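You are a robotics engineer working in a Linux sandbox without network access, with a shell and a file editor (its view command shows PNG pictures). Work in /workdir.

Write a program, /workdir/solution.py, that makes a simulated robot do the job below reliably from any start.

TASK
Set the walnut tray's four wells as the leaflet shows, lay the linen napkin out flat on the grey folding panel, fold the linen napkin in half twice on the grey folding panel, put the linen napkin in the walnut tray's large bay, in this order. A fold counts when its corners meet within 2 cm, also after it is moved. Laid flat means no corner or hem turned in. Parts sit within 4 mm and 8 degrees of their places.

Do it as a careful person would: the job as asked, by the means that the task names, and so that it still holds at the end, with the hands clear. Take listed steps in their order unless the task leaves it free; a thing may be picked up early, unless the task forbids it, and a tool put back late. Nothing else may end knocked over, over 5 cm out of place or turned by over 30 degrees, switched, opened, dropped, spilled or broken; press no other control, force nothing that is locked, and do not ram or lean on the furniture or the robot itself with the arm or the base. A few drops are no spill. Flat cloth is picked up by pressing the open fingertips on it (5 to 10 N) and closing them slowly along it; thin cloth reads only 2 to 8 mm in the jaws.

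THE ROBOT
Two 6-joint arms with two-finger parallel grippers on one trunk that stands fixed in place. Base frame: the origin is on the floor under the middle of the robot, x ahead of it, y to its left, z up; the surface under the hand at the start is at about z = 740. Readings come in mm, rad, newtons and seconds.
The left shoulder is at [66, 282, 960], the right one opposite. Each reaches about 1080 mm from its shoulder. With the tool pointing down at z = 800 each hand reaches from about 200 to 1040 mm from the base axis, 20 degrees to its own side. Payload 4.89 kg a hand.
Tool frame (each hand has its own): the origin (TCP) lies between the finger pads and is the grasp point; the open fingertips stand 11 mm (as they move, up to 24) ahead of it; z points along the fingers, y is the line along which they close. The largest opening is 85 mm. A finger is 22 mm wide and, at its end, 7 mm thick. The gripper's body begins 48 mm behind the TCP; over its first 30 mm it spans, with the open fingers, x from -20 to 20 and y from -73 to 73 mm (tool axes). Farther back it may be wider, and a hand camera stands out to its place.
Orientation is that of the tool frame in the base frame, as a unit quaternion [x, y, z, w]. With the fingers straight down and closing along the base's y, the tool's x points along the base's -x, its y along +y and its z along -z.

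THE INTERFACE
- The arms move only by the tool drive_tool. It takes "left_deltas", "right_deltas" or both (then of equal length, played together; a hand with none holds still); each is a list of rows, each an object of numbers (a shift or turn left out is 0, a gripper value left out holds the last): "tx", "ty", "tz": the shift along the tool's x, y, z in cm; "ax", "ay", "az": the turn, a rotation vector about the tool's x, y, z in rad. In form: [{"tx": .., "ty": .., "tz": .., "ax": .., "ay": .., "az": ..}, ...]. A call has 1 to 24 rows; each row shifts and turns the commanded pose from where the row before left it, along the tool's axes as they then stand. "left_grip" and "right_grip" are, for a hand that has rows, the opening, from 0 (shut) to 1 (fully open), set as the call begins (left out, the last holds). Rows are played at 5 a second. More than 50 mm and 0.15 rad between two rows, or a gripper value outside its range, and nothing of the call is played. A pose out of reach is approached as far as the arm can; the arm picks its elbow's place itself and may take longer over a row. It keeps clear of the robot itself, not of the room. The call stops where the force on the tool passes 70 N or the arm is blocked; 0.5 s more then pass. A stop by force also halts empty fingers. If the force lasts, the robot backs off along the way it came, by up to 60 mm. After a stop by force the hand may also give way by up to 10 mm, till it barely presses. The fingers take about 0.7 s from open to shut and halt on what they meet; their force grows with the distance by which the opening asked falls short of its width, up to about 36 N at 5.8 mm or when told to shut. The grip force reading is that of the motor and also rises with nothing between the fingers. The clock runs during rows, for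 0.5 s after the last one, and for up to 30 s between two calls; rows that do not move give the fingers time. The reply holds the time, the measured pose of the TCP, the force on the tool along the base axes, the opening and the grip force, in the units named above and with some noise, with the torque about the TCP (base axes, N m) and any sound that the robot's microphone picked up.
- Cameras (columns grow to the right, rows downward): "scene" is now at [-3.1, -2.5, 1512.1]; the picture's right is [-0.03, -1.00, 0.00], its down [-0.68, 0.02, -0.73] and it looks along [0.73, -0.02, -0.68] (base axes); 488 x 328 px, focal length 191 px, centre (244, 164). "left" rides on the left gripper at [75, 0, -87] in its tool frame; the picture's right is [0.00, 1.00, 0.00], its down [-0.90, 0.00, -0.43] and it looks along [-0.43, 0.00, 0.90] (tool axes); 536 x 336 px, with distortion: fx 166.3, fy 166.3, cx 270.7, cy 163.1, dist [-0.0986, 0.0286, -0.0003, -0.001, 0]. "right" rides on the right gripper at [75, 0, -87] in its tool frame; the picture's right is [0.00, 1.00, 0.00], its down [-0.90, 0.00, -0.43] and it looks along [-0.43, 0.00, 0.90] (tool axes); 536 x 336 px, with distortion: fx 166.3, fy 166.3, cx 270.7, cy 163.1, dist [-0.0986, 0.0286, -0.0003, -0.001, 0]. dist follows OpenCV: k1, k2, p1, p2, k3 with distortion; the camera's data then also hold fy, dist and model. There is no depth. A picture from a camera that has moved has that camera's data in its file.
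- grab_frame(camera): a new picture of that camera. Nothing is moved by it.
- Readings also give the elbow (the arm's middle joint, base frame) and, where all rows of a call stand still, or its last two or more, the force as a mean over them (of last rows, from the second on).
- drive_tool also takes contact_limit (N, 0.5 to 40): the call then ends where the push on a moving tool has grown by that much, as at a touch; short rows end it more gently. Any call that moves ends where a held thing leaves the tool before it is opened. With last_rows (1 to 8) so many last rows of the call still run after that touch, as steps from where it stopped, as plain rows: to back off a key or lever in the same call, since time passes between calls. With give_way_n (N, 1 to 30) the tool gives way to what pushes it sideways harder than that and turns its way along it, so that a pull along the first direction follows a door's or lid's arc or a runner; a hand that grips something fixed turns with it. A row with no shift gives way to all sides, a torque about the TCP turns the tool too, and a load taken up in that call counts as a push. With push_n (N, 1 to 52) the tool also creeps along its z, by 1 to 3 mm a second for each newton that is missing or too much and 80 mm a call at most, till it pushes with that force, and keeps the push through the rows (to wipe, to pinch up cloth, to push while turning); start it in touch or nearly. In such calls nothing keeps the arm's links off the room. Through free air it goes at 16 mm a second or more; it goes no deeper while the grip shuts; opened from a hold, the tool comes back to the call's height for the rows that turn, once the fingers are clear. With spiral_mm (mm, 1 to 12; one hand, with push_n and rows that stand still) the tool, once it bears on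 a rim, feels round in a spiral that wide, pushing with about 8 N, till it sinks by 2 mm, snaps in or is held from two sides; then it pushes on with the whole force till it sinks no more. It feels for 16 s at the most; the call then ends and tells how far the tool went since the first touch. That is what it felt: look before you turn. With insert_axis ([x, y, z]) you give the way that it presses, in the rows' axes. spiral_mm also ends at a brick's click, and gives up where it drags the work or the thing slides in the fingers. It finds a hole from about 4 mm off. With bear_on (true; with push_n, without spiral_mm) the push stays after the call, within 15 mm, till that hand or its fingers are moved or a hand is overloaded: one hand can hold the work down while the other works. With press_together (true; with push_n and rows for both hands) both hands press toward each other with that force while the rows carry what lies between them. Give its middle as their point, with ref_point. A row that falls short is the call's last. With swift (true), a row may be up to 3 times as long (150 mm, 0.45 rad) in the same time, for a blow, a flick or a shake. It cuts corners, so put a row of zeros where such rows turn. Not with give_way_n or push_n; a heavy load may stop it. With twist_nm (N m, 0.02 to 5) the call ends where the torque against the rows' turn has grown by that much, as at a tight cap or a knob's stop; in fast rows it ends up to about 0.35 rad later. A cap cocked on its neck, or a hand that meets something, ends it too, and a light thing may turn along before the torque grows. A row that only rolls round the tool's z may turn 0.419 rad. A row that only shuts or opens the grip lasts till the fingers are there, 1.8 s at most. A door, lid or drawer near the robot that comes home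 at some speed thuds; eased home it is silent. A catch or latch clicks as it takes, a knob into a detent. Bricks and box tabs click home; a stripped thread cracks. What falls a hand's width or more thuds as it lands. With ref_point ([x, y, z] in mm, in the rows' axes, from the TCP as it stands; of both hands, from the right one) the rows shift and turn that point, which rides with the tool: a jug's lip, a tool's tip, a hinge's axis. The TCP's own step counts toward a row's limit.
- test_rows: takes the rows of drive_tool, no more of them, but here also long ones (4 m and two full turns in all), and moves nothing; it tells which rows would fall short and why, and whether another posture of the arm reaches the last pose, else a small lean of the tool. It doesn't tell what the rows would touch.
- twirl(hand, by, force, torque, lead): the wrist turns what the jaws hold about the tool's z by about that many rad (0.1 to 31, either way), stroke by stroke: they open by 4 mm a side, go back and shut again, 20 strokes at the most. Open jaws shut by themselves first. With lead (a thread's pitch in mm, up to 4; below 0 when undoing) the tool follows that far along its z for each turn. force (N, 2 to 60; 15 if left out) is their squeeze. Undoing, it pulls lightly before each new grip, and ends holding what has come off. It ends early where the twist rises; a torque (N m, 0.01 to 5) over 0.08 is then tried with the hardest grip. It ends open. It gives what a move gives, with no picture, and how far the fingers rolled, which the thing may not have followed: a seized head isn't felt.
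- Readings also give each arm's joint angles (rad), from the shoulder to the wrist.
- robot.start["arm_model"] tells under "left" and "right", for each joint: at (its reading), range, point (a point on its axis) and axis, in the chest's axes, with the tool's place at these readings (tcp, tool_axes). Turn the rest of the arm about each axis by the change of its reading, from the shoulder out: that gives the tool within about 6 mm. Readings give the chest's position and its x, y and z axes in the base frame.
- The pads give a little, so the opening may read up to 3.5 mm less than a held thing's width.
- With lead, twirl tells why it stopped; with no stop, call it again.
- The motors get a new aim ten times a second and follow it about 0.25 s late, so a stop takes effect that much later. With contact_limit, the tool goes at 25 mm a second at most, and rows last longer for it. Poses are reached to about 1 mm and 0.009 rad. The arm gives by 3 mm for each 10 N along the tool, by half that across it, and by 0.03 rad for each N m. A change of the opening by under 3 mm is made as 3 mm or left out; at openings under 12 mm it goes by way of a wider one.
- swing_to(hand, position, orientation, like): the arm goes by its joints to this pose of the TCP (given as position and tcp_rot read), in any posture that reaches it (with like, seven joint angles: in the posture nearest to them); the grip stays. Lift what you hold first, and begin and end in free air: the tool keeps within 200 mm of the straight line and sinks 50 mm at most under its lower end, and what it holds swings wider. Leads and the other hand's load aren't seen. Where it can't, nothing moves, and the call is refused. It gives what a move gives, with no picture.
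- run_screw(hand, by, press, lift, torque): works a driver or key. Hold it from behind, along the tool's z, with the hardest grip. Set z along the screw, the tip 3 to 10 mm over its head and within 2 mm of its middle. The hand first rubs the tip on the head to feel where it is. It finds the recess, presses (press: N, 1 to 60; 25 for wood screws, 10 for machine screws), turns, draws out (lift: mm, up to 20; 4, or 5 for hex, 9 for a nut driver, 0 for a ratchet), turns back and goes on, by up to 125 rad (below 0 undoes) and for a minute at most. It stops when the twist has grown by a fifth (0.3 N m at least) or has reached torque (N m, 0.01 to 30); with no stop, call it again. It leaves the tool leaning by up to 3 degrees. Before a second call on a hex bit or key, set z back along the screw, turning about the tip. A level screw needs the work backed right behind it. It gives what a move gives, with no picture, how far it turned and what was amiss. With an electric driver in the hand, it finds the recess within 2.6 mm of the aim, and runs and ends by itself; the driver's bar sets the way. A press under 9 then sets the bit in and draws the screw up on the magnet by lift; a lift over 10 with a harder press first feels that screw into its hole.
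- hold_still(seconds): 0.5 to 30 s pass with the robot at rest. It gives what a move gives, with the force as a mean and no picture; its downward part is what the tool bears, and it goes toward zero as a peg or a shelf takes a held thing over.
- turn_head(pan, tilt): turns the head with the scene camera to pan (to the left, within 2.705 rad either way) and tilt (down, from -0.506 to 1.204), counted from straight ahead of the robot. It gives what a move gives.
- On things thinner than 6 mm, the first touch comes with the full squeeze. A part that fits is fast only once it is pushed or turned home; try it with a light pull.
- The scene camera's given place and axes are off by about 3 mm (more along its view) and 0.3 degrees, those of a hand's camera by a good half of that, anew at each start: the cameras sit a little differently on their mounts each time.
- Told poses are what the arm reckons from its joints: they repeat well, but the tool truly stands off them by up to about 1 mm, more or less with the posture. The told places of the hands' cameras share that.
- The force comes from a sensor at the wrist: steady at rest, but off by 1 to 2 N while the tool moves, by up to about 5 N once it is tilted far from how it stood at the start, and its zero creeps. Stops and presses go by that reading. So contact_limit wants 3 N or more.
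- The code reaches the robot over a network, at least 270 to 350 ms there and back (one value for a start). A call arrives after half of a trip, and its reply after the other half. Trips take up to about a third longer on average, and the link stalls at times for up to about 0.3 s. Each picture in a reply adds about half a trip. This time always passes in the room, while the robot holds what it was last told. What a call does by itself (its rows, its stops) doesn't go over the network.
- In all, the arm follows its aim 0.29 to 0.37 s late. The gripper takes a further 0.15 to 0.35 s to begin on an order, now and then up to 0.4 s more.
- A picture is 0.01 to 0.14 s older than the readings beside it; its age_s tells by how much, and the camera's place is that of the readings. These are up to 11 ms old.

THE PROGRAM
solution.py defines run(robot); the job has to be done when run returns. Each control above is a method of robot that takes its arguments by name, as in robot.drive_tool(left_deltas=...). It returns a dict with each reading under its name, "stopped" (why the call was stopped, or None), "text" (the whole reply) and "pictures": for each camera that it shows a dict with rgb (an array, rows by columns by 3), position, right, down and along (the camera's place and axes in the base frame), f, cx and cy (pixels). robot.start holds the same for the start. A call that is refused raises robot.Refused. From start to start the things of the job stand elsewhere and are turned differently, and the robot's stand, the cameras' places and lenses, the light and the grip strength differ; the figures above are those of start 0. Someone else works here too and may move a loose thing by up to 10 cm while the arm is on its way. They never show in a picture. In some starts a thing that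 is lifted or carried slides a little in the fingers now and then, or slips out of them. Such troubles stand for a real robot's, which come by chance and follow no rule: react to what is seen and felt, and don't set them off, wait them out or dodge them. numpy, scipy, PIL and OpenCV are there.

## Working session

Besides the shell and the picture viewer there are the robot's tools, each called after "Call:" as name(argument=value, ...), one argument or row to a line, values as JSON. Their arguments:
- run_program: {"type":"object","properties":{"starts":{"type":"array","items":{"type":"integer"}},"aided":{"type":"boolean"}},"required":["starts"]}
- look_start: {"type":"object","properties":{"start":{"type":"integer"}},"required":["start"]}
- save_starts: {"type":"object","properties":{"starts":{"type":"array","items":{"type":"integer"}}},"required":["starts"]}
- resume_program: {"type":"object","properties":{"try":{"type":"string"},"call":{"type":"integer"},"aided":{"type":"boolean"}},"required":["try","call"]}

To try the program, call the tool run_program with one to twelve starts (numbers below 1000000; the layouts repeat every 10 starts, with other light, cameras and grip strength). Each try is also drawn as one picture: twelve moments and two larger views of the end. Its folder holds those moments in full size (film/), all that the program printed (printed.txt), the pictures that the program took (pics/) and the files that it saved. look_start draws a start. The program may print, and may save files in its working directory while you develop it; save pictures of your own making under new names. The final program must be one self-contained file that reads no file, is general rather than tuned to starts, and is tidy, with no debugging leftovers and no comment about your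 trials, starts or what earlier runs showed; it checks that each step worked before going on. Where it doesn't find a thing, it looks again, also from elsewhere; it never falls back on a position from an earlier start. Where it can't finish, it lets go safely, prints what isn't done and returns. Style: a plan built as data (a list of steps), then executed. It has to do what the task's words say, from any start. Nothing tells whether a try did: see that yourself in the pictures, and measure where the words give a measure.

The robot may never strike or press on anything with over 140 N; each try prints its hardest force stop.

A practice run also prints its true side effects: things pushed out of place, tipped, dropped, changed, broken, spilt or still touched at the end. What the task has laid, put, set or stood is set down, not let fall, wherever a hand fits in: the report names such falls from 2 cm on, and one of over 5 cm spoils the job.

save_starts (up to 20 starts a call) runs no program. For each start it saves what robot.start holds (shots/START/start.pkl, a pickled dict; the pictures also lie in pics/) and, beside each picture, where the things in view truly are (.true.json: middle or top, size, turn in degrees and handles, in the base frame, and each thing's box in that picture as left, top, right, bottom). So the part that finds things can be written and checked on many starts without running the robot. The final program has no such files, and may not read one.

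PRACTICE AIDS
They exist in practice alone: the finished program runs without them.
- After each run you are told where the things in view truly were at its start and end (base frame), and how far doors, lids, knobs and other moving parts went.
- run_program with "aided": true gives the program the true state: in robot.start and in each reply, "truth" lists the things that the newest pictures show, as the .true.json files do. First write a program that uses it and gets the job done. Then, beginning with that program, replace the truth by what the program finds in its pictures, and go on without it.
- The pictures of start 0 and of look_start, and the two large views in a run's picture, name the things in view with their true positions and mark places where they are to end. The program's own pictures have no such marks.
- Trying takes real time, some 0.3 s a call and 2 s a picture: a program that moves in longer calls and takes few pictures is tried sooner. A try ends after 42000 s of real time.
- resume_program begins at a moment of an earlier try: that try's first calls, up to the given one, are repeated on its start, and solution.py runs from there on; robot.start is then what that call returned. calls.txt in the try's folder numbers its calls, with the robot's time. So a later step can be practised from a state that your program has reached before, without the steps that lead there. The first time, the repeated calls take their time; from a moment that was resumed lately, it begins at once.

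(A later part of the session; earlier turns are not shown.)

View /workdir/tmp/a.png

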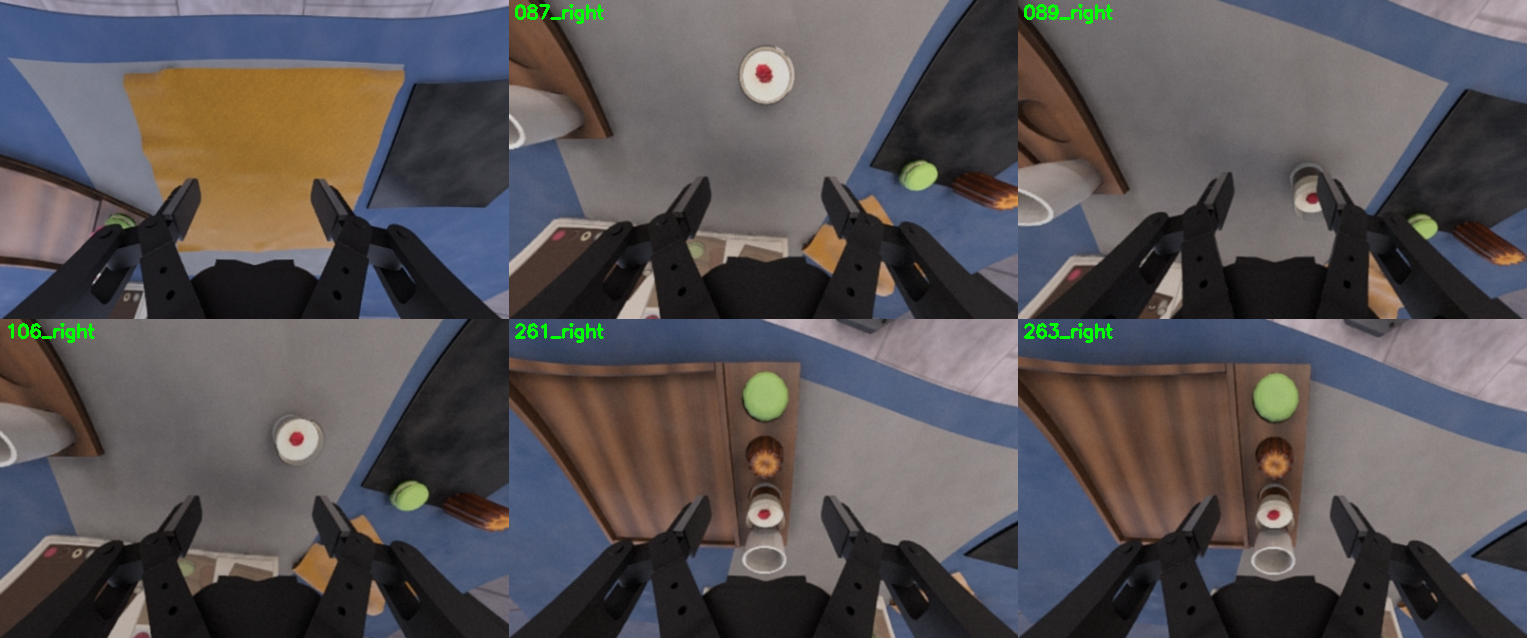

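```bash
cd /workdir && wc -l src/*.py && python3 dev/names.py; grep -n "def is_halved" -A40 src/d_napkin.py; grep -n "def pick_up" -A75 src/c_serve.py
```

```text
  287 src/a_core.py
  372 src/b_see.py
  481 src/c_serve.py
  483 src/d_napkin.py
   48 src/e_main.py
 1671 total
unused ['run'] ['run']
table missing set()
rig missing set()
long []
250:def is_halved(cloth):
251-    right, near, left, far = cloth.sides()
252-    return max(near, far) < NAPKIN / 2 + 8.0 and max(right, left) < NAPKIN + 10.0 and cloth.bluntness().max() < 13.0
253-
254-
255-def fold_once(table):
256-    """Pinch both ends of the napkin's middle line, let the halves hang together and lay them down to the right."""
257-    rig, cloth = table.rig, table.napkin
258-    crease = min(max(-10.0, table.tray_reach() + 255.0), table.panel[1][1] - 20.0)
259-    path = [(crease - 260.0, HANGING_HALF)] + [(crease + y, height) for y, height in FIRST_FOLD_PATH]
260-    for _ in range(3):
261-        near, far = cloth.tips[[1, 2]].mean(axis=0), cloth.tips[[0, 3]].mean(axis=0)
262-        along = unit(far - near)
263-        starts = {LEFT: near + 15.0 * along, RIGHT: far - 5.0 * along}
264-        xs = {LEFT: table.panel[0][0] + 30.0, RIGHT: table.panel[0][0] + 30.0 + gap(*starts.values())}
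265-        leans = {hand: least_lean(hand, [(starts[hand], HANGING_HALF)] + [((xs[hand], y), z) for y, z in path],
266-                                  tool_axes(0.0), 0.0, least) for hand, least in ((LEFT, 10), (RIGHT, 17))}
267-        holds = {hand: tip_pose(starts[hand], 0.0, tool_axes(heading(along), leans[hand])) for hand in HANDS}
268-        if pinch(rig, holds, 56.0, 9.0):
269-            break
270-        cloth = look_at_panel(table, cloth.middle[1])
271-    else:
272-        raise Trouble("the napkin's middle line cannot be taken")
273-    stations = [{hand: tip_pose((xs[hand], y), height, tool_axes(0.0, leans[hand])) for hand in HANDS}
274-                for y, height in path]
275-    lead(rig, [each(holds, raised, 25.0), each(holds, raised, HANGING_HALF), stations[0]], 18.0, settle=6)
276-    lead(rig, stations[1:], 14.0)
277-    release(rig, HANDS, 30.0)
278-    if not is_halved(look_at_panel(table, crease - NAPKIN / 4)):
279-        raise Trouble("the corners of the first fold do not meet")
280-
281-
282-# ---------------------------------------------------------------- the second fold
283-
284-# Layers are taken together by their faces where they stand out over the table's edge, too little to droop.
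285-HEM_OVERHANG, CORNER_OVERHANG = 17.0, 33.0
286-SCOOP_LEAN, SCOOP_OPENING = 72.0, 60.0
287-
288-# How the fingers shut there, as (x from the table's edge, height, opening). At the corners they come in low and draw
289-# back as they shut, so that the lower finger strokes a drooping one outward.
290-ON_HEM = ((-4.0, -1.5, 0.0),)
250:def pick_up(table, hand, dessert, seen, yaw, lean, seen_twice):
251-    """Close the fingers gently round the dessert. None if it is missed, or if a last look shows it elsewhere."""
252-    rig, pose = table.rig, hold_pose(dessert, seen.xy, seen.foot, yaw, lean)
253-    over = raised(pose, dessert.height - dessert.tips + 10.0)
254-    rig.travel({hand: over}, clear=848.0, grip=dessert.width + 20.0)
255-    xy = spot(rig.view(hand), dessert, seen.foot, near=seen.xy)
256-    if xy is not None and gap(xy, seen.xy) > 15.0 and not seen_twice:
257-        table.places[dessert] = xy
258-        return None
259-    if not rig.move(hand, pose, step=8.0, contact_limit=6.0):
260-        for grip in dessert.grips:
261-            for opening in (dessert.grips[0] + 4.0, grip):
262-                rig.stay([hand], 1, grip=opening)
263-            if sum(rig.squeezes(hand, 3)) / 3 >= dessert.hold:
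264-                break
265-        if rig.grips(hand):
266-            return Held(hand, dessert, rig.pose(hand).at[2] - seen.foot, yaw, lean)
267-    rig.stay([hand], 2, grip=dessert.width + 20.0)
268-    rig.move(hand, over, step=20.0)
269-    return None
270-
271-
272-def free_heights(table, dessert, places):
273-    """How high the foot of a dessert is carried along a route where nothing stands in its way.
274-
275-    On the way onto the slate it keeps rising, so that one that has sunk in the fingers does not push the slate along.
276-    """
277-    heights = np.full(len(places), TABLE + 17.0)
278-    if table.slate is not None:
279-        onto = [cv2.pointPolygonTest(table.slate, tuple(map(float, xy)), True) + dessert.width / 2 for xy in places]
280-        rising = np.interp(onto, (-24.0, 24.0), (TABLE + 9.0, SLATE + 16.0))
281-        heights = np.where(np.arange(len(places)) < np.argmax(rising), rising, np.maximum(rising, heights))
282-    return np.where(np.all(abs(table.tray.local(places)) < Tray.HALF + 50.0, axis=1), Tray.RIM + 20.0, heights)
283-
284-
285-def passing_height(dessert, obstacles, xy, yaw):
286-    """How high the foot of a dessert has to be at xy for it and the fingers to clear the obstacles."""
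287-    under_foot = np.linalg.norm(obstacles[:, :2] - xy, axis=1) < obstacles[:, 2] + dessert.width / 2 + 7.0
288-    under_fingers = clearance(xy, yaw, dessert.width / 2 + 12.0, obstacles) < 4.0
289-    return max([TABLE, *obstacles[under_foot, 3] + 20.0, *obstacles[under_fingers, 3] + 9.0 - dessert.tips])
290-
291-
292-def cheapest_lanes(costs):
293-    """The lanes of a smooth, cheap way through costs[station, lane] that begins and ends in the middle lane."""
294-    lanes = np.arange(costs.shape[1])
295-    swerve = np.subtract.outer(lanes, lanes) ** 2.0
296-    swerve[swerve > 16.0] = math.inf
297-    total, came_from = np.where(lanes == len(lanes) // 2, 0.0, math.inf), []
298-    for cost in costs[1:]:
299-        came_from.append(np.argmin(total + swerve, axis=1))
300-        total = np.min(total + swerve, axis=1) + cost
301-    way = [len(lanes) // 2]
302-    for before in reversed(came_from):
303-        way.append(before[way[-1]])
304-    return way[::-1]
305-
306-
307-def low_route(table, held, goal, yaw):
308-    """Poses that take a dessert to goal and turn it to yaw, round things rather than over them so that it stays low."""
309-    hand, dessert, start = held.hand, held.dessert, table.rig.pose(held.hand)
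310-
311-    def carrying(xy, foot, angle):
312-        return Pose(point(xy, foot + held.height), tool_axes(angle, held.lean))
313-    rolls = [posture(hand, pose)[1] for pose in (start, carrying(goal, TABLE, yaw))]
314-    turn = wrapped(yaw - held.yaw)
315-    turn -= 360.0 * round((turn - rolls[1] + rolls[0]) / 360.0)
316-    count = 2 + int(max(gap(start.at, goal) / 20.0, abs(turn) / 8.0))
317-    yaws, obstacles = np.linspace(held.yaw, held.yaw + turn, count), table.obstacles(beside=dessert)
318-    sideways = np.outer(np.linspace(-120.0, 120.0, 41), across(toward(heading(goal - start.at[:2]))))
319-    places = np.linspace(start.at[:2], goal, count)[:, None] + sideways
320-    bounds = np.array([start.at[:2], goal, table.panel[0], table.panel[1] - (150.0, 0.0)])
321-    places = np.clip(places, bounds.min(axis=0), bounds.max(axis=0))
322-    heights, too_far = np.zeros((2, *places.shape[:2]))
323-    for cell in np.ndindex(heights.shape):
324-        heights[cell] = passing_height(dessert, obstacles, places[cell], yaws[cell[0]])
325-        too_far[cell] = not reaches(hand, carrying(places[cell], heights[cell], yaws[cell[0]]))
```

```bash
cd /workdir && cat src/d_napkin.py src/e_main.py
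```

```text
# ---------------------------------------------------------------- hands on cloth

def tip_pose(xy, height, axes):
    """The pose that has the shut fingertips over xy, their lowest edge that high above the table."""
    lowest = 11.0 * abs(axes[2, 0]) + 7.0 * abs(axes[2, 1])
    return advanced(Pose(point(xy, TABLE + height + lowest), axes), -finger_length(0.0))


def fingertips(rig, hand):
    return advanced(rig.pose(hand), finger_length(0.0)).at[:2]


def each(poses, change, *by):
    return {hand: change(pose, *by) for hand, pose in poses.items()}


def least_lean(hand, places, axes, to, least=0):
    """The least lean toward the heading to with which the fingertips reach all places, each an (xy, height)."""
    for lean in range(least, 71):
        if all(reaches(hand, tip_pose(xy, height, tipped(axes, lean, to))) for xy, height in places):
            return lean
    raise Trouble("the napkin is out of reach")


def reaching(hand, xy, height, yaw, to=None):
    """The most upright pose with the fingertips over xy; unless told otherwise it leans away from the shoulder."""
    to = heading(xy - SHOULDER[hand][:2]) if to is None else to
    lean = least_lean(hand, [(xy, height), (xy, height + 40.0)], tool_axes(yaw), to)
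    return tip_pose(xy, height, tipped(tool_axes(yaw), lean, to))


def press_on(rig, poses, opening, force):
    """Set the fingertips on the cloth and press. Gives the poses in which they were meant to touch."""
    poses = each(poses, advanced, finger_length(0.0) - finger_length(opening))
    rig.travel(each(poses, raised, 40.0), grip=opening, clear=845.0)
    rig.follow([each(poses, raised, 7.0)], step=11.0, contact_limit=12.0)
    rig.stay(poses, 6, push_n=force)
    return poses


def lift_off(rig, hands):
    """Take pressing fingertips off the cloth. Shut ones part first, since cloth can catch between them."""
    if any(rig.opening(hand) < 5.0 for hand in hands):
        rig.follow([each(rig.poses(hands), raised, 5.0)])
        rig.stay(hands, 1, grip=16.0)
    rig.follow([each(rig.poses(hands), raised, 50.0)], step=20.0)


def pinch(rig, poses, opening, force):
    """Pinch up the cloth. Lets go again and gives False unless every hand has some."""
    press_on(rig, poses, opening, force)
    rig.stay(poses, 3, grip=0.0, push_n=force)
    rig.stay(poses, 1)
    if holds_cloth(rig, poses):
        return True
    release(rig, poses, 30.0)
    return False


def holds_cloth(rig, hands):
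    return all(0.6 < rig.opening(hand) < 14.0 for hand in hands)


def lead(rig, stations, step, settle=0):
    """Lead held cloth through stations."""
    hands = list(stations[0])
    stop = rig.follow(stations, step=step, settle=settle, holds=lambda: holds_cloth(rig, hands))
    if stop or not holds_cloth(rig, hands):
        raise Trouble(stop or "the napkin slipped out of the fingers")


def release(rig, hands, opening, back=45.0):
    rig.stay(hands, 1, grip=opening)
    rig.follow([each(rig.poses(hands), advanced, -back)], step=15.0)


def drag(rig, path, opening, force, step):
    """Press the left fingertips on the cloth and slide it along a path of (xy, yaw)."""
    rig.rest(RIGHT)
    poses = [reaching(LEFT, xy, 0.0, yaw) for xy, yaw in path]
    press_on(rig, {LEFT: poses[0]}, opening, force)
    sunk = rig.pose(LEFT).at[2] - poses[0].at[2]
    rig.move(LEFT, *(raised(pose, sunk) for pose in poses[1:]), step=step, push_n=force, settle=2)
    lift_off(rig, [LEFT])


def look_at_napkin(table, hand, xy, z, box, about=0.0, level=TABLE + 3.0):
    """The napkin as a hand's camera sees it from the height z over xy, or from a little farther back."""
    table.rig.rest(other(hand))
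    for back in (0.0, 40.0):
        cloth = find_cloth(table.rig.look_down(hand, np.array(xy) - (back, 0.0), z + back), *box, level, about)
        if cloth is not None:
            table.napkin = cloth
            return cloth
    table.seek_napkin()
    return table.napkin


def look_at_panel(table, y):
    return look_at_napkin(table, RIGHT, (table.panel[0][0] + 80.0, y), 1110.0,
                          ((WORKTOP[0][0], y - 260.0), (WORKTOP[1][0], y + 260.0)))


# ---------------------------------------------------------------- laying the napkin out

HELD_APART = 270.0

# The way of the held corners as (x from the panel's near edge, height): the far hem touches first and is drawn flat.
LAYING_PATH = ((372.0, 288.0), (280.0, 258.0), (220.0, 195.0), (135.0, 105.0), (82.0, 50.0), (52.0, 20.0),
               (38.0, 8.0), (26.0, 4.0))

# The way of the fingertips onto a ridge along the hem as (distance from the hem, height): they tip it inward first,
# so that the hem slides out from under it.
PRESSING_PATH = ((9.0, 30.0), (9.0, 15.0), (15.0, 9.0), (17.0, 5.0), (11.0, 4.0))


def napkin_place(table):
    """Where the flat napkin's middle is to lie: clear of the tray, on the panel, between the arms."""
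    (near, _), (_, left) = table.panel
    y = min(max(-75.0, table.tray_reach() + TRAY_MARGIN + NAPKIN / 2), left - PANEL_MARGIN - NAPKIN / 2)
    return np.array([near + NAPKIN / 2 + 8.0, y])


def look_at_near_hem(table):
    """The right and the left corner of the napkin's near hem."""
    if table.napkin is None:
        table.seek_napkin()
    for _ in range(3):
        low, high = table.napkin.outline.min(axis=0), table.napkin.outline.max(axis=0)
        x, y = low[0] - 10.0, (low[1] + high[1]) / 2
        box = (WORKTOP[0][0], y - 320.0), (1160.0, y + 320.0)
        corners = look_at_napkin(table, LEFT, (x, y), 1040.0, box).near_corners()
        if all(abs(corner.tip[1] - y) < 250.0 and corner.tip[0] > x - 90.0 for corner in corners):
            break
    return corners


def draw_onto_panel(table, corner):
    """Slide the napkin by its near right corner: sideways onto the panel, then nearer. That straightens its hem.

    The fingers press close to the tip and turn with the cloth, so that the corner cannot rear up and fall over.
    """
    (near, _), (_, left) = table.panel
    start = corner.tip + 24.0 * corner.inward
    goal = np.array([min(start[0], near + 195.0), min(start[1] - 70.0, left - 120.0)])
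    goal[1] = max(goal[1], table.tray_reach() + 60.0)
    places = [start, np.array([start[0], min(start[1], left + 5.0)]), goal]
    turn = np.clip(45.0 - heading(corner.inward), -35.0, 35.0) / max(gap(start, goal), 70.0)
    drag(table.rig, [(xy, -60.0 - turn * gap(xy, goal)) for xy in places], 0.0, 9.0, 15.0)
    table.napkin.outline += goal - start


def corner_hold(hand, corner):
    """The pose for pinching a near corner across the near hem."""
    yaw = heading(corner.inward) + (45.0 if hand == RIGHT else -45.0)
    return reaching(hand, corner.tip + 20.5 * corner.inward, 0.0, yaw)


def take_near_corners(table):
    for attempt in range(7):
        right, left = look_at_near_hem(table)
        straight = abs(gap(right.tip, left.tip) - NAPKIN) < 22.0
        if right.tip[1] > table.panel[1][1] - 100.0 or not straight and attempt < 3:
            draw_onto_panel(table, right)
        elif pinch(table.rig, {LEFT: corner_hold(LEFT, left), RIGHT: corner_hold(RIGHT, right)}, 36.0, 7.0):
            return
    raise Trouble("the napkin's near corners cannot be taken")


def both_corners(xy, height, apart=HELD_APART, turn=0.0):
    half = toward(turn + 90.0) * apart / 2
    return {LEFT: reaching(LEFT, xy + half, height, turn - 90.0, turn),
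            RIGHT: reaching(RIGHT, xy - half, height, turn + 90.0, turn)}


def spread(table):
    """Let the napkin hang out from its near corners and lay it down toward the robot."""
    rig, near, y = table.rig, table.panel[0][0], napkin_place(table)[1] + 8.0
    left, right = (fingertips(rig, hand) for hand in HANDS)
    halfway = both_corners((left + right) / 2 + (20.0, 0.0), 130.0, (gap(left, right) + HELD_APART) / 2,
                           (heading(left - right) - 90.0) / 2)
    lead(rig, [each(rig.poses(HANDS), raised, 20.0)], 12.0)
    lead(rig, [halfway, both_corners(np.array([near + 280.0, y]), 340.0)], 28.0, settle=8)
    lead(rig, [both_corners(np.array([near + 378.0, y]), 305.0)], 28.0, settle=8)
    lead(rig, [both_corners(np.array([near + x, y]), height) for x, height in LAYING_PATH], 16.0)
    release(rig, HANDS, 36.0)


def press_corners(rig, cloth):
    """Press out the ridges that the pinches have left in the near corners."""
    _, right, left, _ = cloth.tips
    along = unit(left - right)
    inward, yaw = -across(along), heading(along)
    stations = [{LEFT: reaching(LEFT, left - 20.0 * along + inset * inward, height, yaw - 180.0),
                 RIGHT: reaching(RIGHT, right + 20.0 * along + inset * inward, height, yaw)}
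                for inset, height in PRESSING_PATH]
    rig.travel(stations[0], grip=10.0, clear=845.0)
    rig.follow(stations[1:], step=3.0, contact_limit=12.0)
    rig.stay(HANDS, 6, push_n=12.0)
    lift_off(rig, HANDS)


def pull_square(rig, cloth, place):
    """Stretch the shorter diagonal, and with it bring the napkin straight onto its place."""
    ends, way = ([3, 1], -135.0) if cloth.skew() > 0.0 else ([2, 0], -45.0)
    left, right = cloth.tips[ends]
    along = unit(right - left)
    spreading = (1.5 + 0.46 * min(abs(cloth.skew()), 30.0)) * along + np.clip(175.0 * (toward(way) - along), -8.0, 8.0)
    shift = np.clip(place - cloth.middle, -12.0, 12.0)
    press_on(rig, {LEFT: reaching(LEFT, left + 45.0 * along, 0.0, -30.0),
                   RIGHT: reaching(RIGHT, right - 45.0 * along, 0.0, 60.0)}, 0.0, 12.0)
    rig.follow([{LEFT: shifted(rig.pose(LEFT), shift - spreading), RIGHT: shifted(rig.pose(RIGHT), shift + spreading)}],
               step=2.0, push_n=12.0, settle=3)
    lift_off(rig, HANDS)


def lies_flat(cloth, slack=0.0):
    return cloth.sides().min() > NAPKIN - 20.0 - slack and cloth.bluntness().max() < 13.0 + slack


def lay_out(table):
    """Lay the napkin flat and square on the panel."""
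    rig, place = table.rig, napkin_place(table)
    for _ in range(3):
        take_near_corners(table)
        spread(table)
        cloth = look_at_panel(table, place[1])
        if not lies_flat(cloth, slack=30.0):
            continue
        press_corners(rig, cloth)
        cloth = look_at_panel(table, place[1])
        for _ in range(2):
            if abs(cloth.skew()) > 7.0 or gap(cloth.middle, place) > 8.0:
                pull_square(rig, cloth, place)
                cloth = look_at_panel(table, place[1])
        if lies_flat(cloth):
            return
    raise Trouble("the napkin does not lie flat")


# ---------------------------------------------------------------- the first fold

# The way of the held crease as (y from where it is to lie, height): both halves touch first and are drawn flat.
FIRST_FOLD_PATH = ((-245.0, 145.0), (-135.0, 109.0), (-85.0, 60.0), (-35.0, 20.0), (-15.0, 4.0))
HANGING_HALF = 157.0


def is_halved(cloth):
    right, near, left, far = cloth.sides()
    return max(near, far) < NAPKIN / 2 + 8.0 and max(right, left) < NAPKIN + 10.0 and cloth.bluntness().max() < 13.0


def fold_once(table):
    """Pinch both ends of the napkin's middle line, let the halves hang together and lay them down to the right."""
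    rig, cloth = table.rig, table.napkin
    crease = min(max(-10.0, table.tray_reach() + 255.0), table.panel[1][1] - 20.0)
    path = [(crease - 260.0, HANGING_HALF)] + [(crease + y, height) for y, height in FIRST_FOLD_PATH]
    for _ in range(3):
        near, far = cloth.tips[[1, 2]].mean(axis=0), cloth.tips[[0, 3]].mean(axis=0)
        along = unit(far - near)
        starts = {LEFT: near + 15.0 * along, RIGHT: far - 5.0 * along}
        xs = {LEFT: table.panel[0][0] + 30.0, RIGHT: table.panel[0][0] + 30.0 + gap(*starts.values())}
        leans = {hand: least_lean(hand, [(starts[hand], HANGING_HALF)] + [((xs[hand], y), z) for y, z in path],
                                  tool_axes(0.0), 0.0, least) for hand, least in ((LEFT, 10), (RIGHT, 17))}
        holds = {hand: tip_pose(starts[hand], 0.0, tool_axes(heading(along), leans[hand])) for hand in HANDS}
        if pinch(rig, holds, 56.0, 9.0):
            break
        cloth = look_at_panel(table, cloth.middle[1])
    else:
        raise Trouble("the napkin's middle line cannot be taken")
    stations = [{hand: tip_pose((xs[hand], y), height, tool_axes(0.0, leans[hand])) for hand in HANDS}
                for y, height in path]
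    lead(rig, [each(holds, raised, 25.0), each(holds, raised, HANGING_HALF), stations[0]], 18.0, settle=6)
    lead(rig, stations[1:], 14.0)
    release(rig, HANDS, 30.0)
    if not is_halved(look_at_panel(table, crease - NAPKIN / 4)):
        raise Trouble("the corners of the first fold do not meet")


# ---------------------------------------------------------------- the second fold

# Layers are taken together by their faces where they stand out over the table's edge, too little to droop.
HEM_OVERHANG, CORNER_OVERHANG = 17.0, 33.0
SCOOP_LEAN, SCOOP_OPENING = 72.0, 60.0

# How the fingers shut there, as (x from the table's edge, height, opening). At the corners they come in low and draw
# back as they shut, so that the lower finger strokes a drooping one outward.
ON_HEM = ((-4.0, -1.5, 0.0),)
ON_CORNERS = ((10.0, -13.0, SCOOP_OPENING), (6.0, -1.5, 45.0), (1.0, -1.5, 30.0), (-3.0, -1.5, 15.0), (-6.0, -1.5, 0.0))

# The way of the held hem as (x from the table's edge, height, lean).
SECOND_FOLD_PATH = ((0.0, 43.0, 60.0), (8.0, 110.0, 35.0), (5.0, 170.0, 10.0), (35.0, 140.0, -5.0),
                    (92.0, 85.0, -20.0))


def seek_edge(table):
    near = table.panel[0][0]
    table.rig.rest(LEFT)
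    for y in (-90.0, -200.0, 20.0):
        table.edge = find_edge(table.rig.look_down(RIGHT, np.array([near, y]), 1020.0))
        if table.edge is not None and table.edge < near:
            return
    raise Trouble("the table's edge is not seen")


def look_at_overhang(table, y, depth=150.0, about=0.0):
    """The napkin's part that lies within that depth of the table's edge."""
    box = (table.edge - 70.0, y - 150.0), (table.edge + depth, y + 150.0)
    return look_at_napkin(table, RIGHT, (table.edge + 40.0, y), 1020.0, box, about, TABLE + 1.0)


def scoop(table, holds, shutting, most):
    """Come in from beyond the table's edge and shut the fingers on what stands out.

    holds(x, height, lean) gives the hands' poses; most is the widest opening that a clean hold reads.
    """
    rig = table.rig
    above, before = holds(table.edge - 39.0, 85.0, 45.0), holds(table.edge - 36.0, shutting[0][1], SCOOP_LEAN)
    hands = list(above)
    rig.travel(above, grip=SCOOP_OPENING, clear=850.0)
    rig.follow([before])
    for x, height, opening in shutting:
        rig.follow([holds(table.edge + x, height, SCOOP_LEAN)], step=10.0, contact_limit=6.0)
        rig.stay(hands, 2, grip=opening)
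    if holds_cloth(rig, hands) and rig.opening(RIGHT) < most:
        return True
    rig.stay(hands, 2, grip=SCOOP_OPENING)
    rig.follow([before, above], step=20.0)
    return False


def hem_over_edge(table, overhang):
    """Slide the once-folded napkin till its near hem stands out that far. Gives the hem's right and left end."""
    cloth = table.napkin
    for _ in range(5):
        _, right, left, _ = cloth.corners
        middle, inward = (right + left) / 2, -across(unit(left - right))
        if abs(table.edge - overhang - middle[0]) < 2.5 and abs(right[0] - left[0]) < 5.0:
            return right, left
        goal = np.array([table.edge - overhang + 74.0, middle[1]])
        drag(table.rig, [(middle + 74.0 * inward, heading(inward)), (goal, 0.0)], 70.0, 8.0, 7.0)
        cloth = look_at_overhang(table, middle[1])
    raise Trouble("the napkin cannot be slid to the table's edge")


def hem_holds(right, left):
    """The poses of both hands on a hem between these y, leaning apart so that they have room side by side."""
    def holds(x, height, lean, aside=0.0):
        back = 2.0 * math.sin(math.radians(lean))
        return {LEFT: tip_pose((x - back, left - 18.0 + aside), height, tipped(tool_axes(-90.0, 22.0), lean, 0.0)),
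                RIGHT: tip_pose((x, right + 16.0 + aside), height, tipped(tool_axes(90.0, 11.0), lean, 0.0))}
    return holds


def far_corner(table, expected):
    """The folded napkin's far right corner, seen past the fingers that hold its near hem."""
    cloth = find_cloth(table.rig.view(RIGHT), expected - (70.0, 40.0), expected + (50.0, 110.0))
    if cloth is None or gap(cloth.corners[0], expected) > 25.0:
        return expected
    return cloth.corners[0]


def is_quartered(cloth, slack=0.0):
    return cloth.sides().max() < NAPKIN / 2 + 14.0 + slack and cloth.bluntness().max() < 15.0 + slack


def look_at_pack(table, y):
    near = table.panel[0][0]
    return look_at_napkin(table, RIGHT, (near + 60.0, y), 1020.0, ((near - 80.0, y - 180.0), (near + 330.0, y + 180.0)),
                          level=TABLE + 6.0)


def fold_again(table):
    """Take the near hem by both layers and lay it over onto the far hem."""
    rig = table.rig
    seek_edge(table)
    for overhang in (HEM_OVERHANG, HEM_OVERHANG - 3.0, HEM_OVERHANG + 2.0):
        right, left = hem_over_edge(table, overhang)
        holds = hem_holds(right[1], left[1])
        if scoop(table, holds, ON_HEM, 6.0):
            break
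        look_at_overhang(table, (right[1] + left[1]) / 2)
    else:
        raise Trouble("the napkin's hem cannot be taken")
    lead(rig, [holds(table.edge + x, height, lean) for x, height, lean in SECOND_FOLD_PATH], 16.0, settle=2)
    far = far_corner(table, right + (NAPKIN - 92.0, 0.0))
    x, aside = far[0] - (table.edge - right[0]) - 2.0, far[1] - right[1]
    lead(rig, [holds(x - 17.0, 37.0, -29.0, aside), holds(x, 10.0, -31.0, aside)], 9.0)
    release(rig, HANDS, 16.0, back=25.0)
    if not is_quartered(look_at_pack(table, far[1] + NAPKIN / 4)):
        raise Trouble("the corners of the second fold do not meet")


# ---------------------------------------------------------------- into the bay

OVER_DESSERTS = 275.0

# The way of the held corners as (distance past the bay's middle, height over its floor, lean backward).
BAY_PATH = ((0.0, OVER_DESSERTS, 0.0), (-90.0, 220.0, 0.0), (-130.0, 204.0, 0.0), (-128.0, 190.0, 0.0),
            (-46.0, 146.0, 0.0), (9.0, 92.0, 12.0), (56.0, 36.0, 36.0), (80.0, 11.0, 36.0))


def look_at_corners(table, y):
    """The folded napkin with its four corners toward the robot; these count as its first corner."""
    return look_at_overhang(table, y, 230.0, -135.0)


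def corners_over_edge(table, overhang):
    """Turn and slide the folded napkin till its four corners stand out over the table's edge. Gives their place."""
    cloth = table.napkin
    y = min(cloth.middle[1], table.panel[1][1] - 125.0)
    for _ in range(5):
        corner = cloth.corners[0]
        turn = wrapped(180.0 - heading(corner - cloth.middle))
        if abs(table.edge - overhang - corner[0]) < 3.0 and abs(turn) < 8.0:
            return corner
        goal = np.array([table.edge - overhang + gap(corner, cloth.middle), y])
        aside = np.array([cloth.middle[0], y])
        stages = [(aside, -30.0 - turn), (goal + (overhang + 6.0, 0.0), -30.0)] if abs(turn) > 20.0 else []
        drag(table.rig, [(cloth.middle, -30.0 - turn), *stages, (goal, -30.0)], 60.0, 8.0, 7.0)
        cloth = look_at_corners(table, y)
    raise Trouble("the napkin cannot be slid to the table's edge")


def corner_holds(y):
    return lambda x, height, lean: {RIGHT: tip_pose((x, y), height, tipped(tool_axes(-90.0), lean, 0.0))}


def along_diagonal(tray, way):
    """The poses for laying the napkin into the bay toward the heading way, and how far they lean just to reach."""
    middle, poses, leans = tray.place(np.add(Tray.BAY_MIDDLE, (0.0, 9.0))), [], []
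    for past, height, lean in BAY_PATH:
        xy, height = middle + past * toward(way), height + Tray.FLOOR - TABLE
        axes, outward = tipped(tool_axes(way + 90.0), -lean, way), heading(xy - SHOULDER[RIGHT][:2])
        leans.append(least_lean(RIGHT, [(xy, height)], axes, outward))
        poses.append(tip_pose(xy, height, tipped(axes, leans[-1], outward)))
    return poses, max(leans)


def bay_path(tray):
    """The poses for laying the napkin into the bay along that diagonal on which it hangs straightest."""
    options = []
    for way in tray.turn + np.arange(45.0, 360.0, 90.0):
        with contextlib.suppress(Trouble):
            poses, lean = along_diagonal(tray, way)
            options.append((lean + 0.05 * abs(wrapped(way + 160.0)), poses))
    if not options:
        raise Trouble("the bay is out of reach")
    return min(options, key=lambda option: option[0])[1]


def lies_in_bay(tray, cloth):
    return np.all(abs(tray.local(cloth.tips) - Tray.BAY_MIDDLE) < Tray.BAY_HALF)


def put_in_bay(table):
    """Take the folded napkin by its four corners and lay it into the tray."""
    rig = table.rig
    for overhang in (CORNER_OVERHANG, CORNER_OVERHANG - 4.0, CORNER_OVERHANG + 4.0):
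        corner = corners_over_edge(table, overhang)
        holds = corner_holds(corner[1])
        if scoop(table, holds, ON_CORNERS, 7.0):
            break
        look_at_corners(table, corner[1])
    else:
        raise Trouble("the napkin's corners cannot be taken")
    lead(rig, [holds(table.edge + x, height, lean)
               for x, height, lean in ((0.0, 43.0, 60.0), (25.0, 110.0, 35.0), (70.0, OVER_DESSERTS + 7.0, 0.0))], 18.0)
    for _ in range(3):
        lead(rig, [{RIGHT: bay_path(table.tray)[0]}], 25.0, settle=4)
        view = rig.view(RIGHT)
        if table.tray.shows_in(view):
            break
        table.set_tray(table.tray.followed(view))
    lead(rig, [{RIGHT: pose} for pose in bay_path(table.tray)[1:]], 14.0)
    release(rig, [RIGHT], 18.0)
    bay = table.tray.place(Tray.BAY_MIDDLE)
    cloth = look_at_napkin(table, RIGHT, bay - (20.0, 0.0), 1040.0, (bay - 170.0, bay + 170.0), table.tray.turn,
                           Tray.FLOOR + 6.0)
    if not (lies_in_bay(table.tray, cloth) and is_quartered(cloth, slack=10.0)):
        raise Trouble("the napkin does not lie folded in the bay")


# ---------------------------------------------------------------- the plan

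# Each dessert with its well and what it stands on. The wells count from the left for someone who has them in front of
# the bay, as on the leaflet.
SETTING = [(TUMBLER, 0, None), (MOUSSE, 1, None), (CAKE, 2, None), (PISTACHIO, 3, None), (RASPBERRY, 3, PISTACHIO)]

PLAN = [
    ("look over the table", survey, ()),
    ("make room on the panel", make_room, ()),
    *((f"set the {dessert.name} in well {well + 1}", serve, (dessert, well, on)) for dessert, well, on in SETTING),
    ("look over the wells", look_over_wells, (SETTING,)),
    ("see that the panel is still clear", make_room, ()),
    ("lay the napkin out flat on the panel", lay_out, ()),
    ("fold the napkin in half", fold_once, ()),
    ("fold the napkin in half again", fold_again, ()),
    ("put the napkin in the large bay", put_in_bay, ()),
    ("put the tray back", put_tray_back, ()),
    ("look over the wells once more", look_over_wells, (SETTING,)),
]


def let_go_safely(rig):
    """Lower whatever the hands still hold, open them and take them clear."""
    holding = [hand for hand in HANDS if 0.5 < rig.opening(hand) < 60.0]
    if holding:
        rig.follow([{hand: at_height(rig.pose(hand), TABLE + 35.0) for hand in holding}], contact_limit=4.0)
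        for hand in holding:
            rig.stay([hand], 2, grip=rig.opening(hand) + 15.0)
    rig.rest(*HANDS)


def run(robot):
    rig = Rig(robot)
    table = Table(rig)
    for number, (_, action, arguments) in enumerate(PLAN):
        try:
            action(table, *arguments)
        except (Trouble, robot.Refused) as trouble:
            print(f"Stopped: {trouble}. Not done:", "; ".join(step[0] for step in PLAN[number:]))
            try:
                let_go_safely(rig)
            except (Trouble, robot.Refused) as further:
                print(f"The hands may not be clear: {further}")
            return
    rig.rest(*HANDS)
    print("All steps are done.")
```

```bash
cd /workdir && sed -i 's/max(right, left) < NAPKIN + 10.0 and cloth.bluntness().max() < 13.0/max(right, left) < NAPKIN + 10.0 and cloth.bluntness().max() < 20.0/' src/d_napkin.py && python3 dev/names.py && bash dev/pure.sh && cp tmp/pure.py solution.py && cp -r src tmp/src_069 && cp solution.py tmp/sol_069.py && diff tmp/sol_063.py solution.py; wc -l solution.py; python3 -m py_compile solution.py && echo ok
```

```text
unused ['run'] ['run']
table missing set()
rig missing set()
long []
1253a1254,1257
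> # The way of the fingertips onto a ridge along the hem as (distance from the hem, height): they tip it inward first,
> # so that the hem slides out from under it.
> PRESSING_PATH = ((9.0, 30.0), (9.0, 15.0), (15.0, 9.0), (17.0, 5.0), (11.0, 4.0))
> 
1328c1332
<     """Press out the kinks that the pinches have left in the near corners."""
---
>     """Press out the ridges that the pinches have left in the near corners."""
1331,1333c1335,1341
<     inward, yaw = -12.0 * across(along), heading(along)
<     press_on(rig, {LEFT: reaching(LEFT, left - 20.0 * along + inward, 0.0, yaw - 180.0),
<                    RIGHT: reaching(RIGHT, right + 20.0 * along + inward, 0.0, yaw)}, 10.0, 12.0)
---
>     inward, yaw = -across(along), heading(along)
>     stations = [{LEFT: reaching(LEFT, left - 20.0 * along + inset * inward, height, yaw - 180.0),
>                  RIGHT: reaching(RIGHT, right + 20.0 * along + inset * inward, height, yaw)}
>                 for inset, height in PRESSING_PATH]
>     rig.travel(stations[0], grip=10.0, clear=845.0)
>     rig.follow(stations[1:], step=3.0, contact_limit=12.0)
>     rig.stay(HANDS, 6, push_n=12.0)
1384c1392
<     return max(near, far) < NAPKIN / 2 + 8.0 and max(right, left) < NAPKIN + 10.0 and cloth.bluntness().max() < 13.0
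---
>     return max(near, far) < NAPKIN / 2 + 8.0 and max(right, left) < NAPKIN + 10.0 and cloth.bluntness().max() < 20.0
1671 solution.py
ok
```

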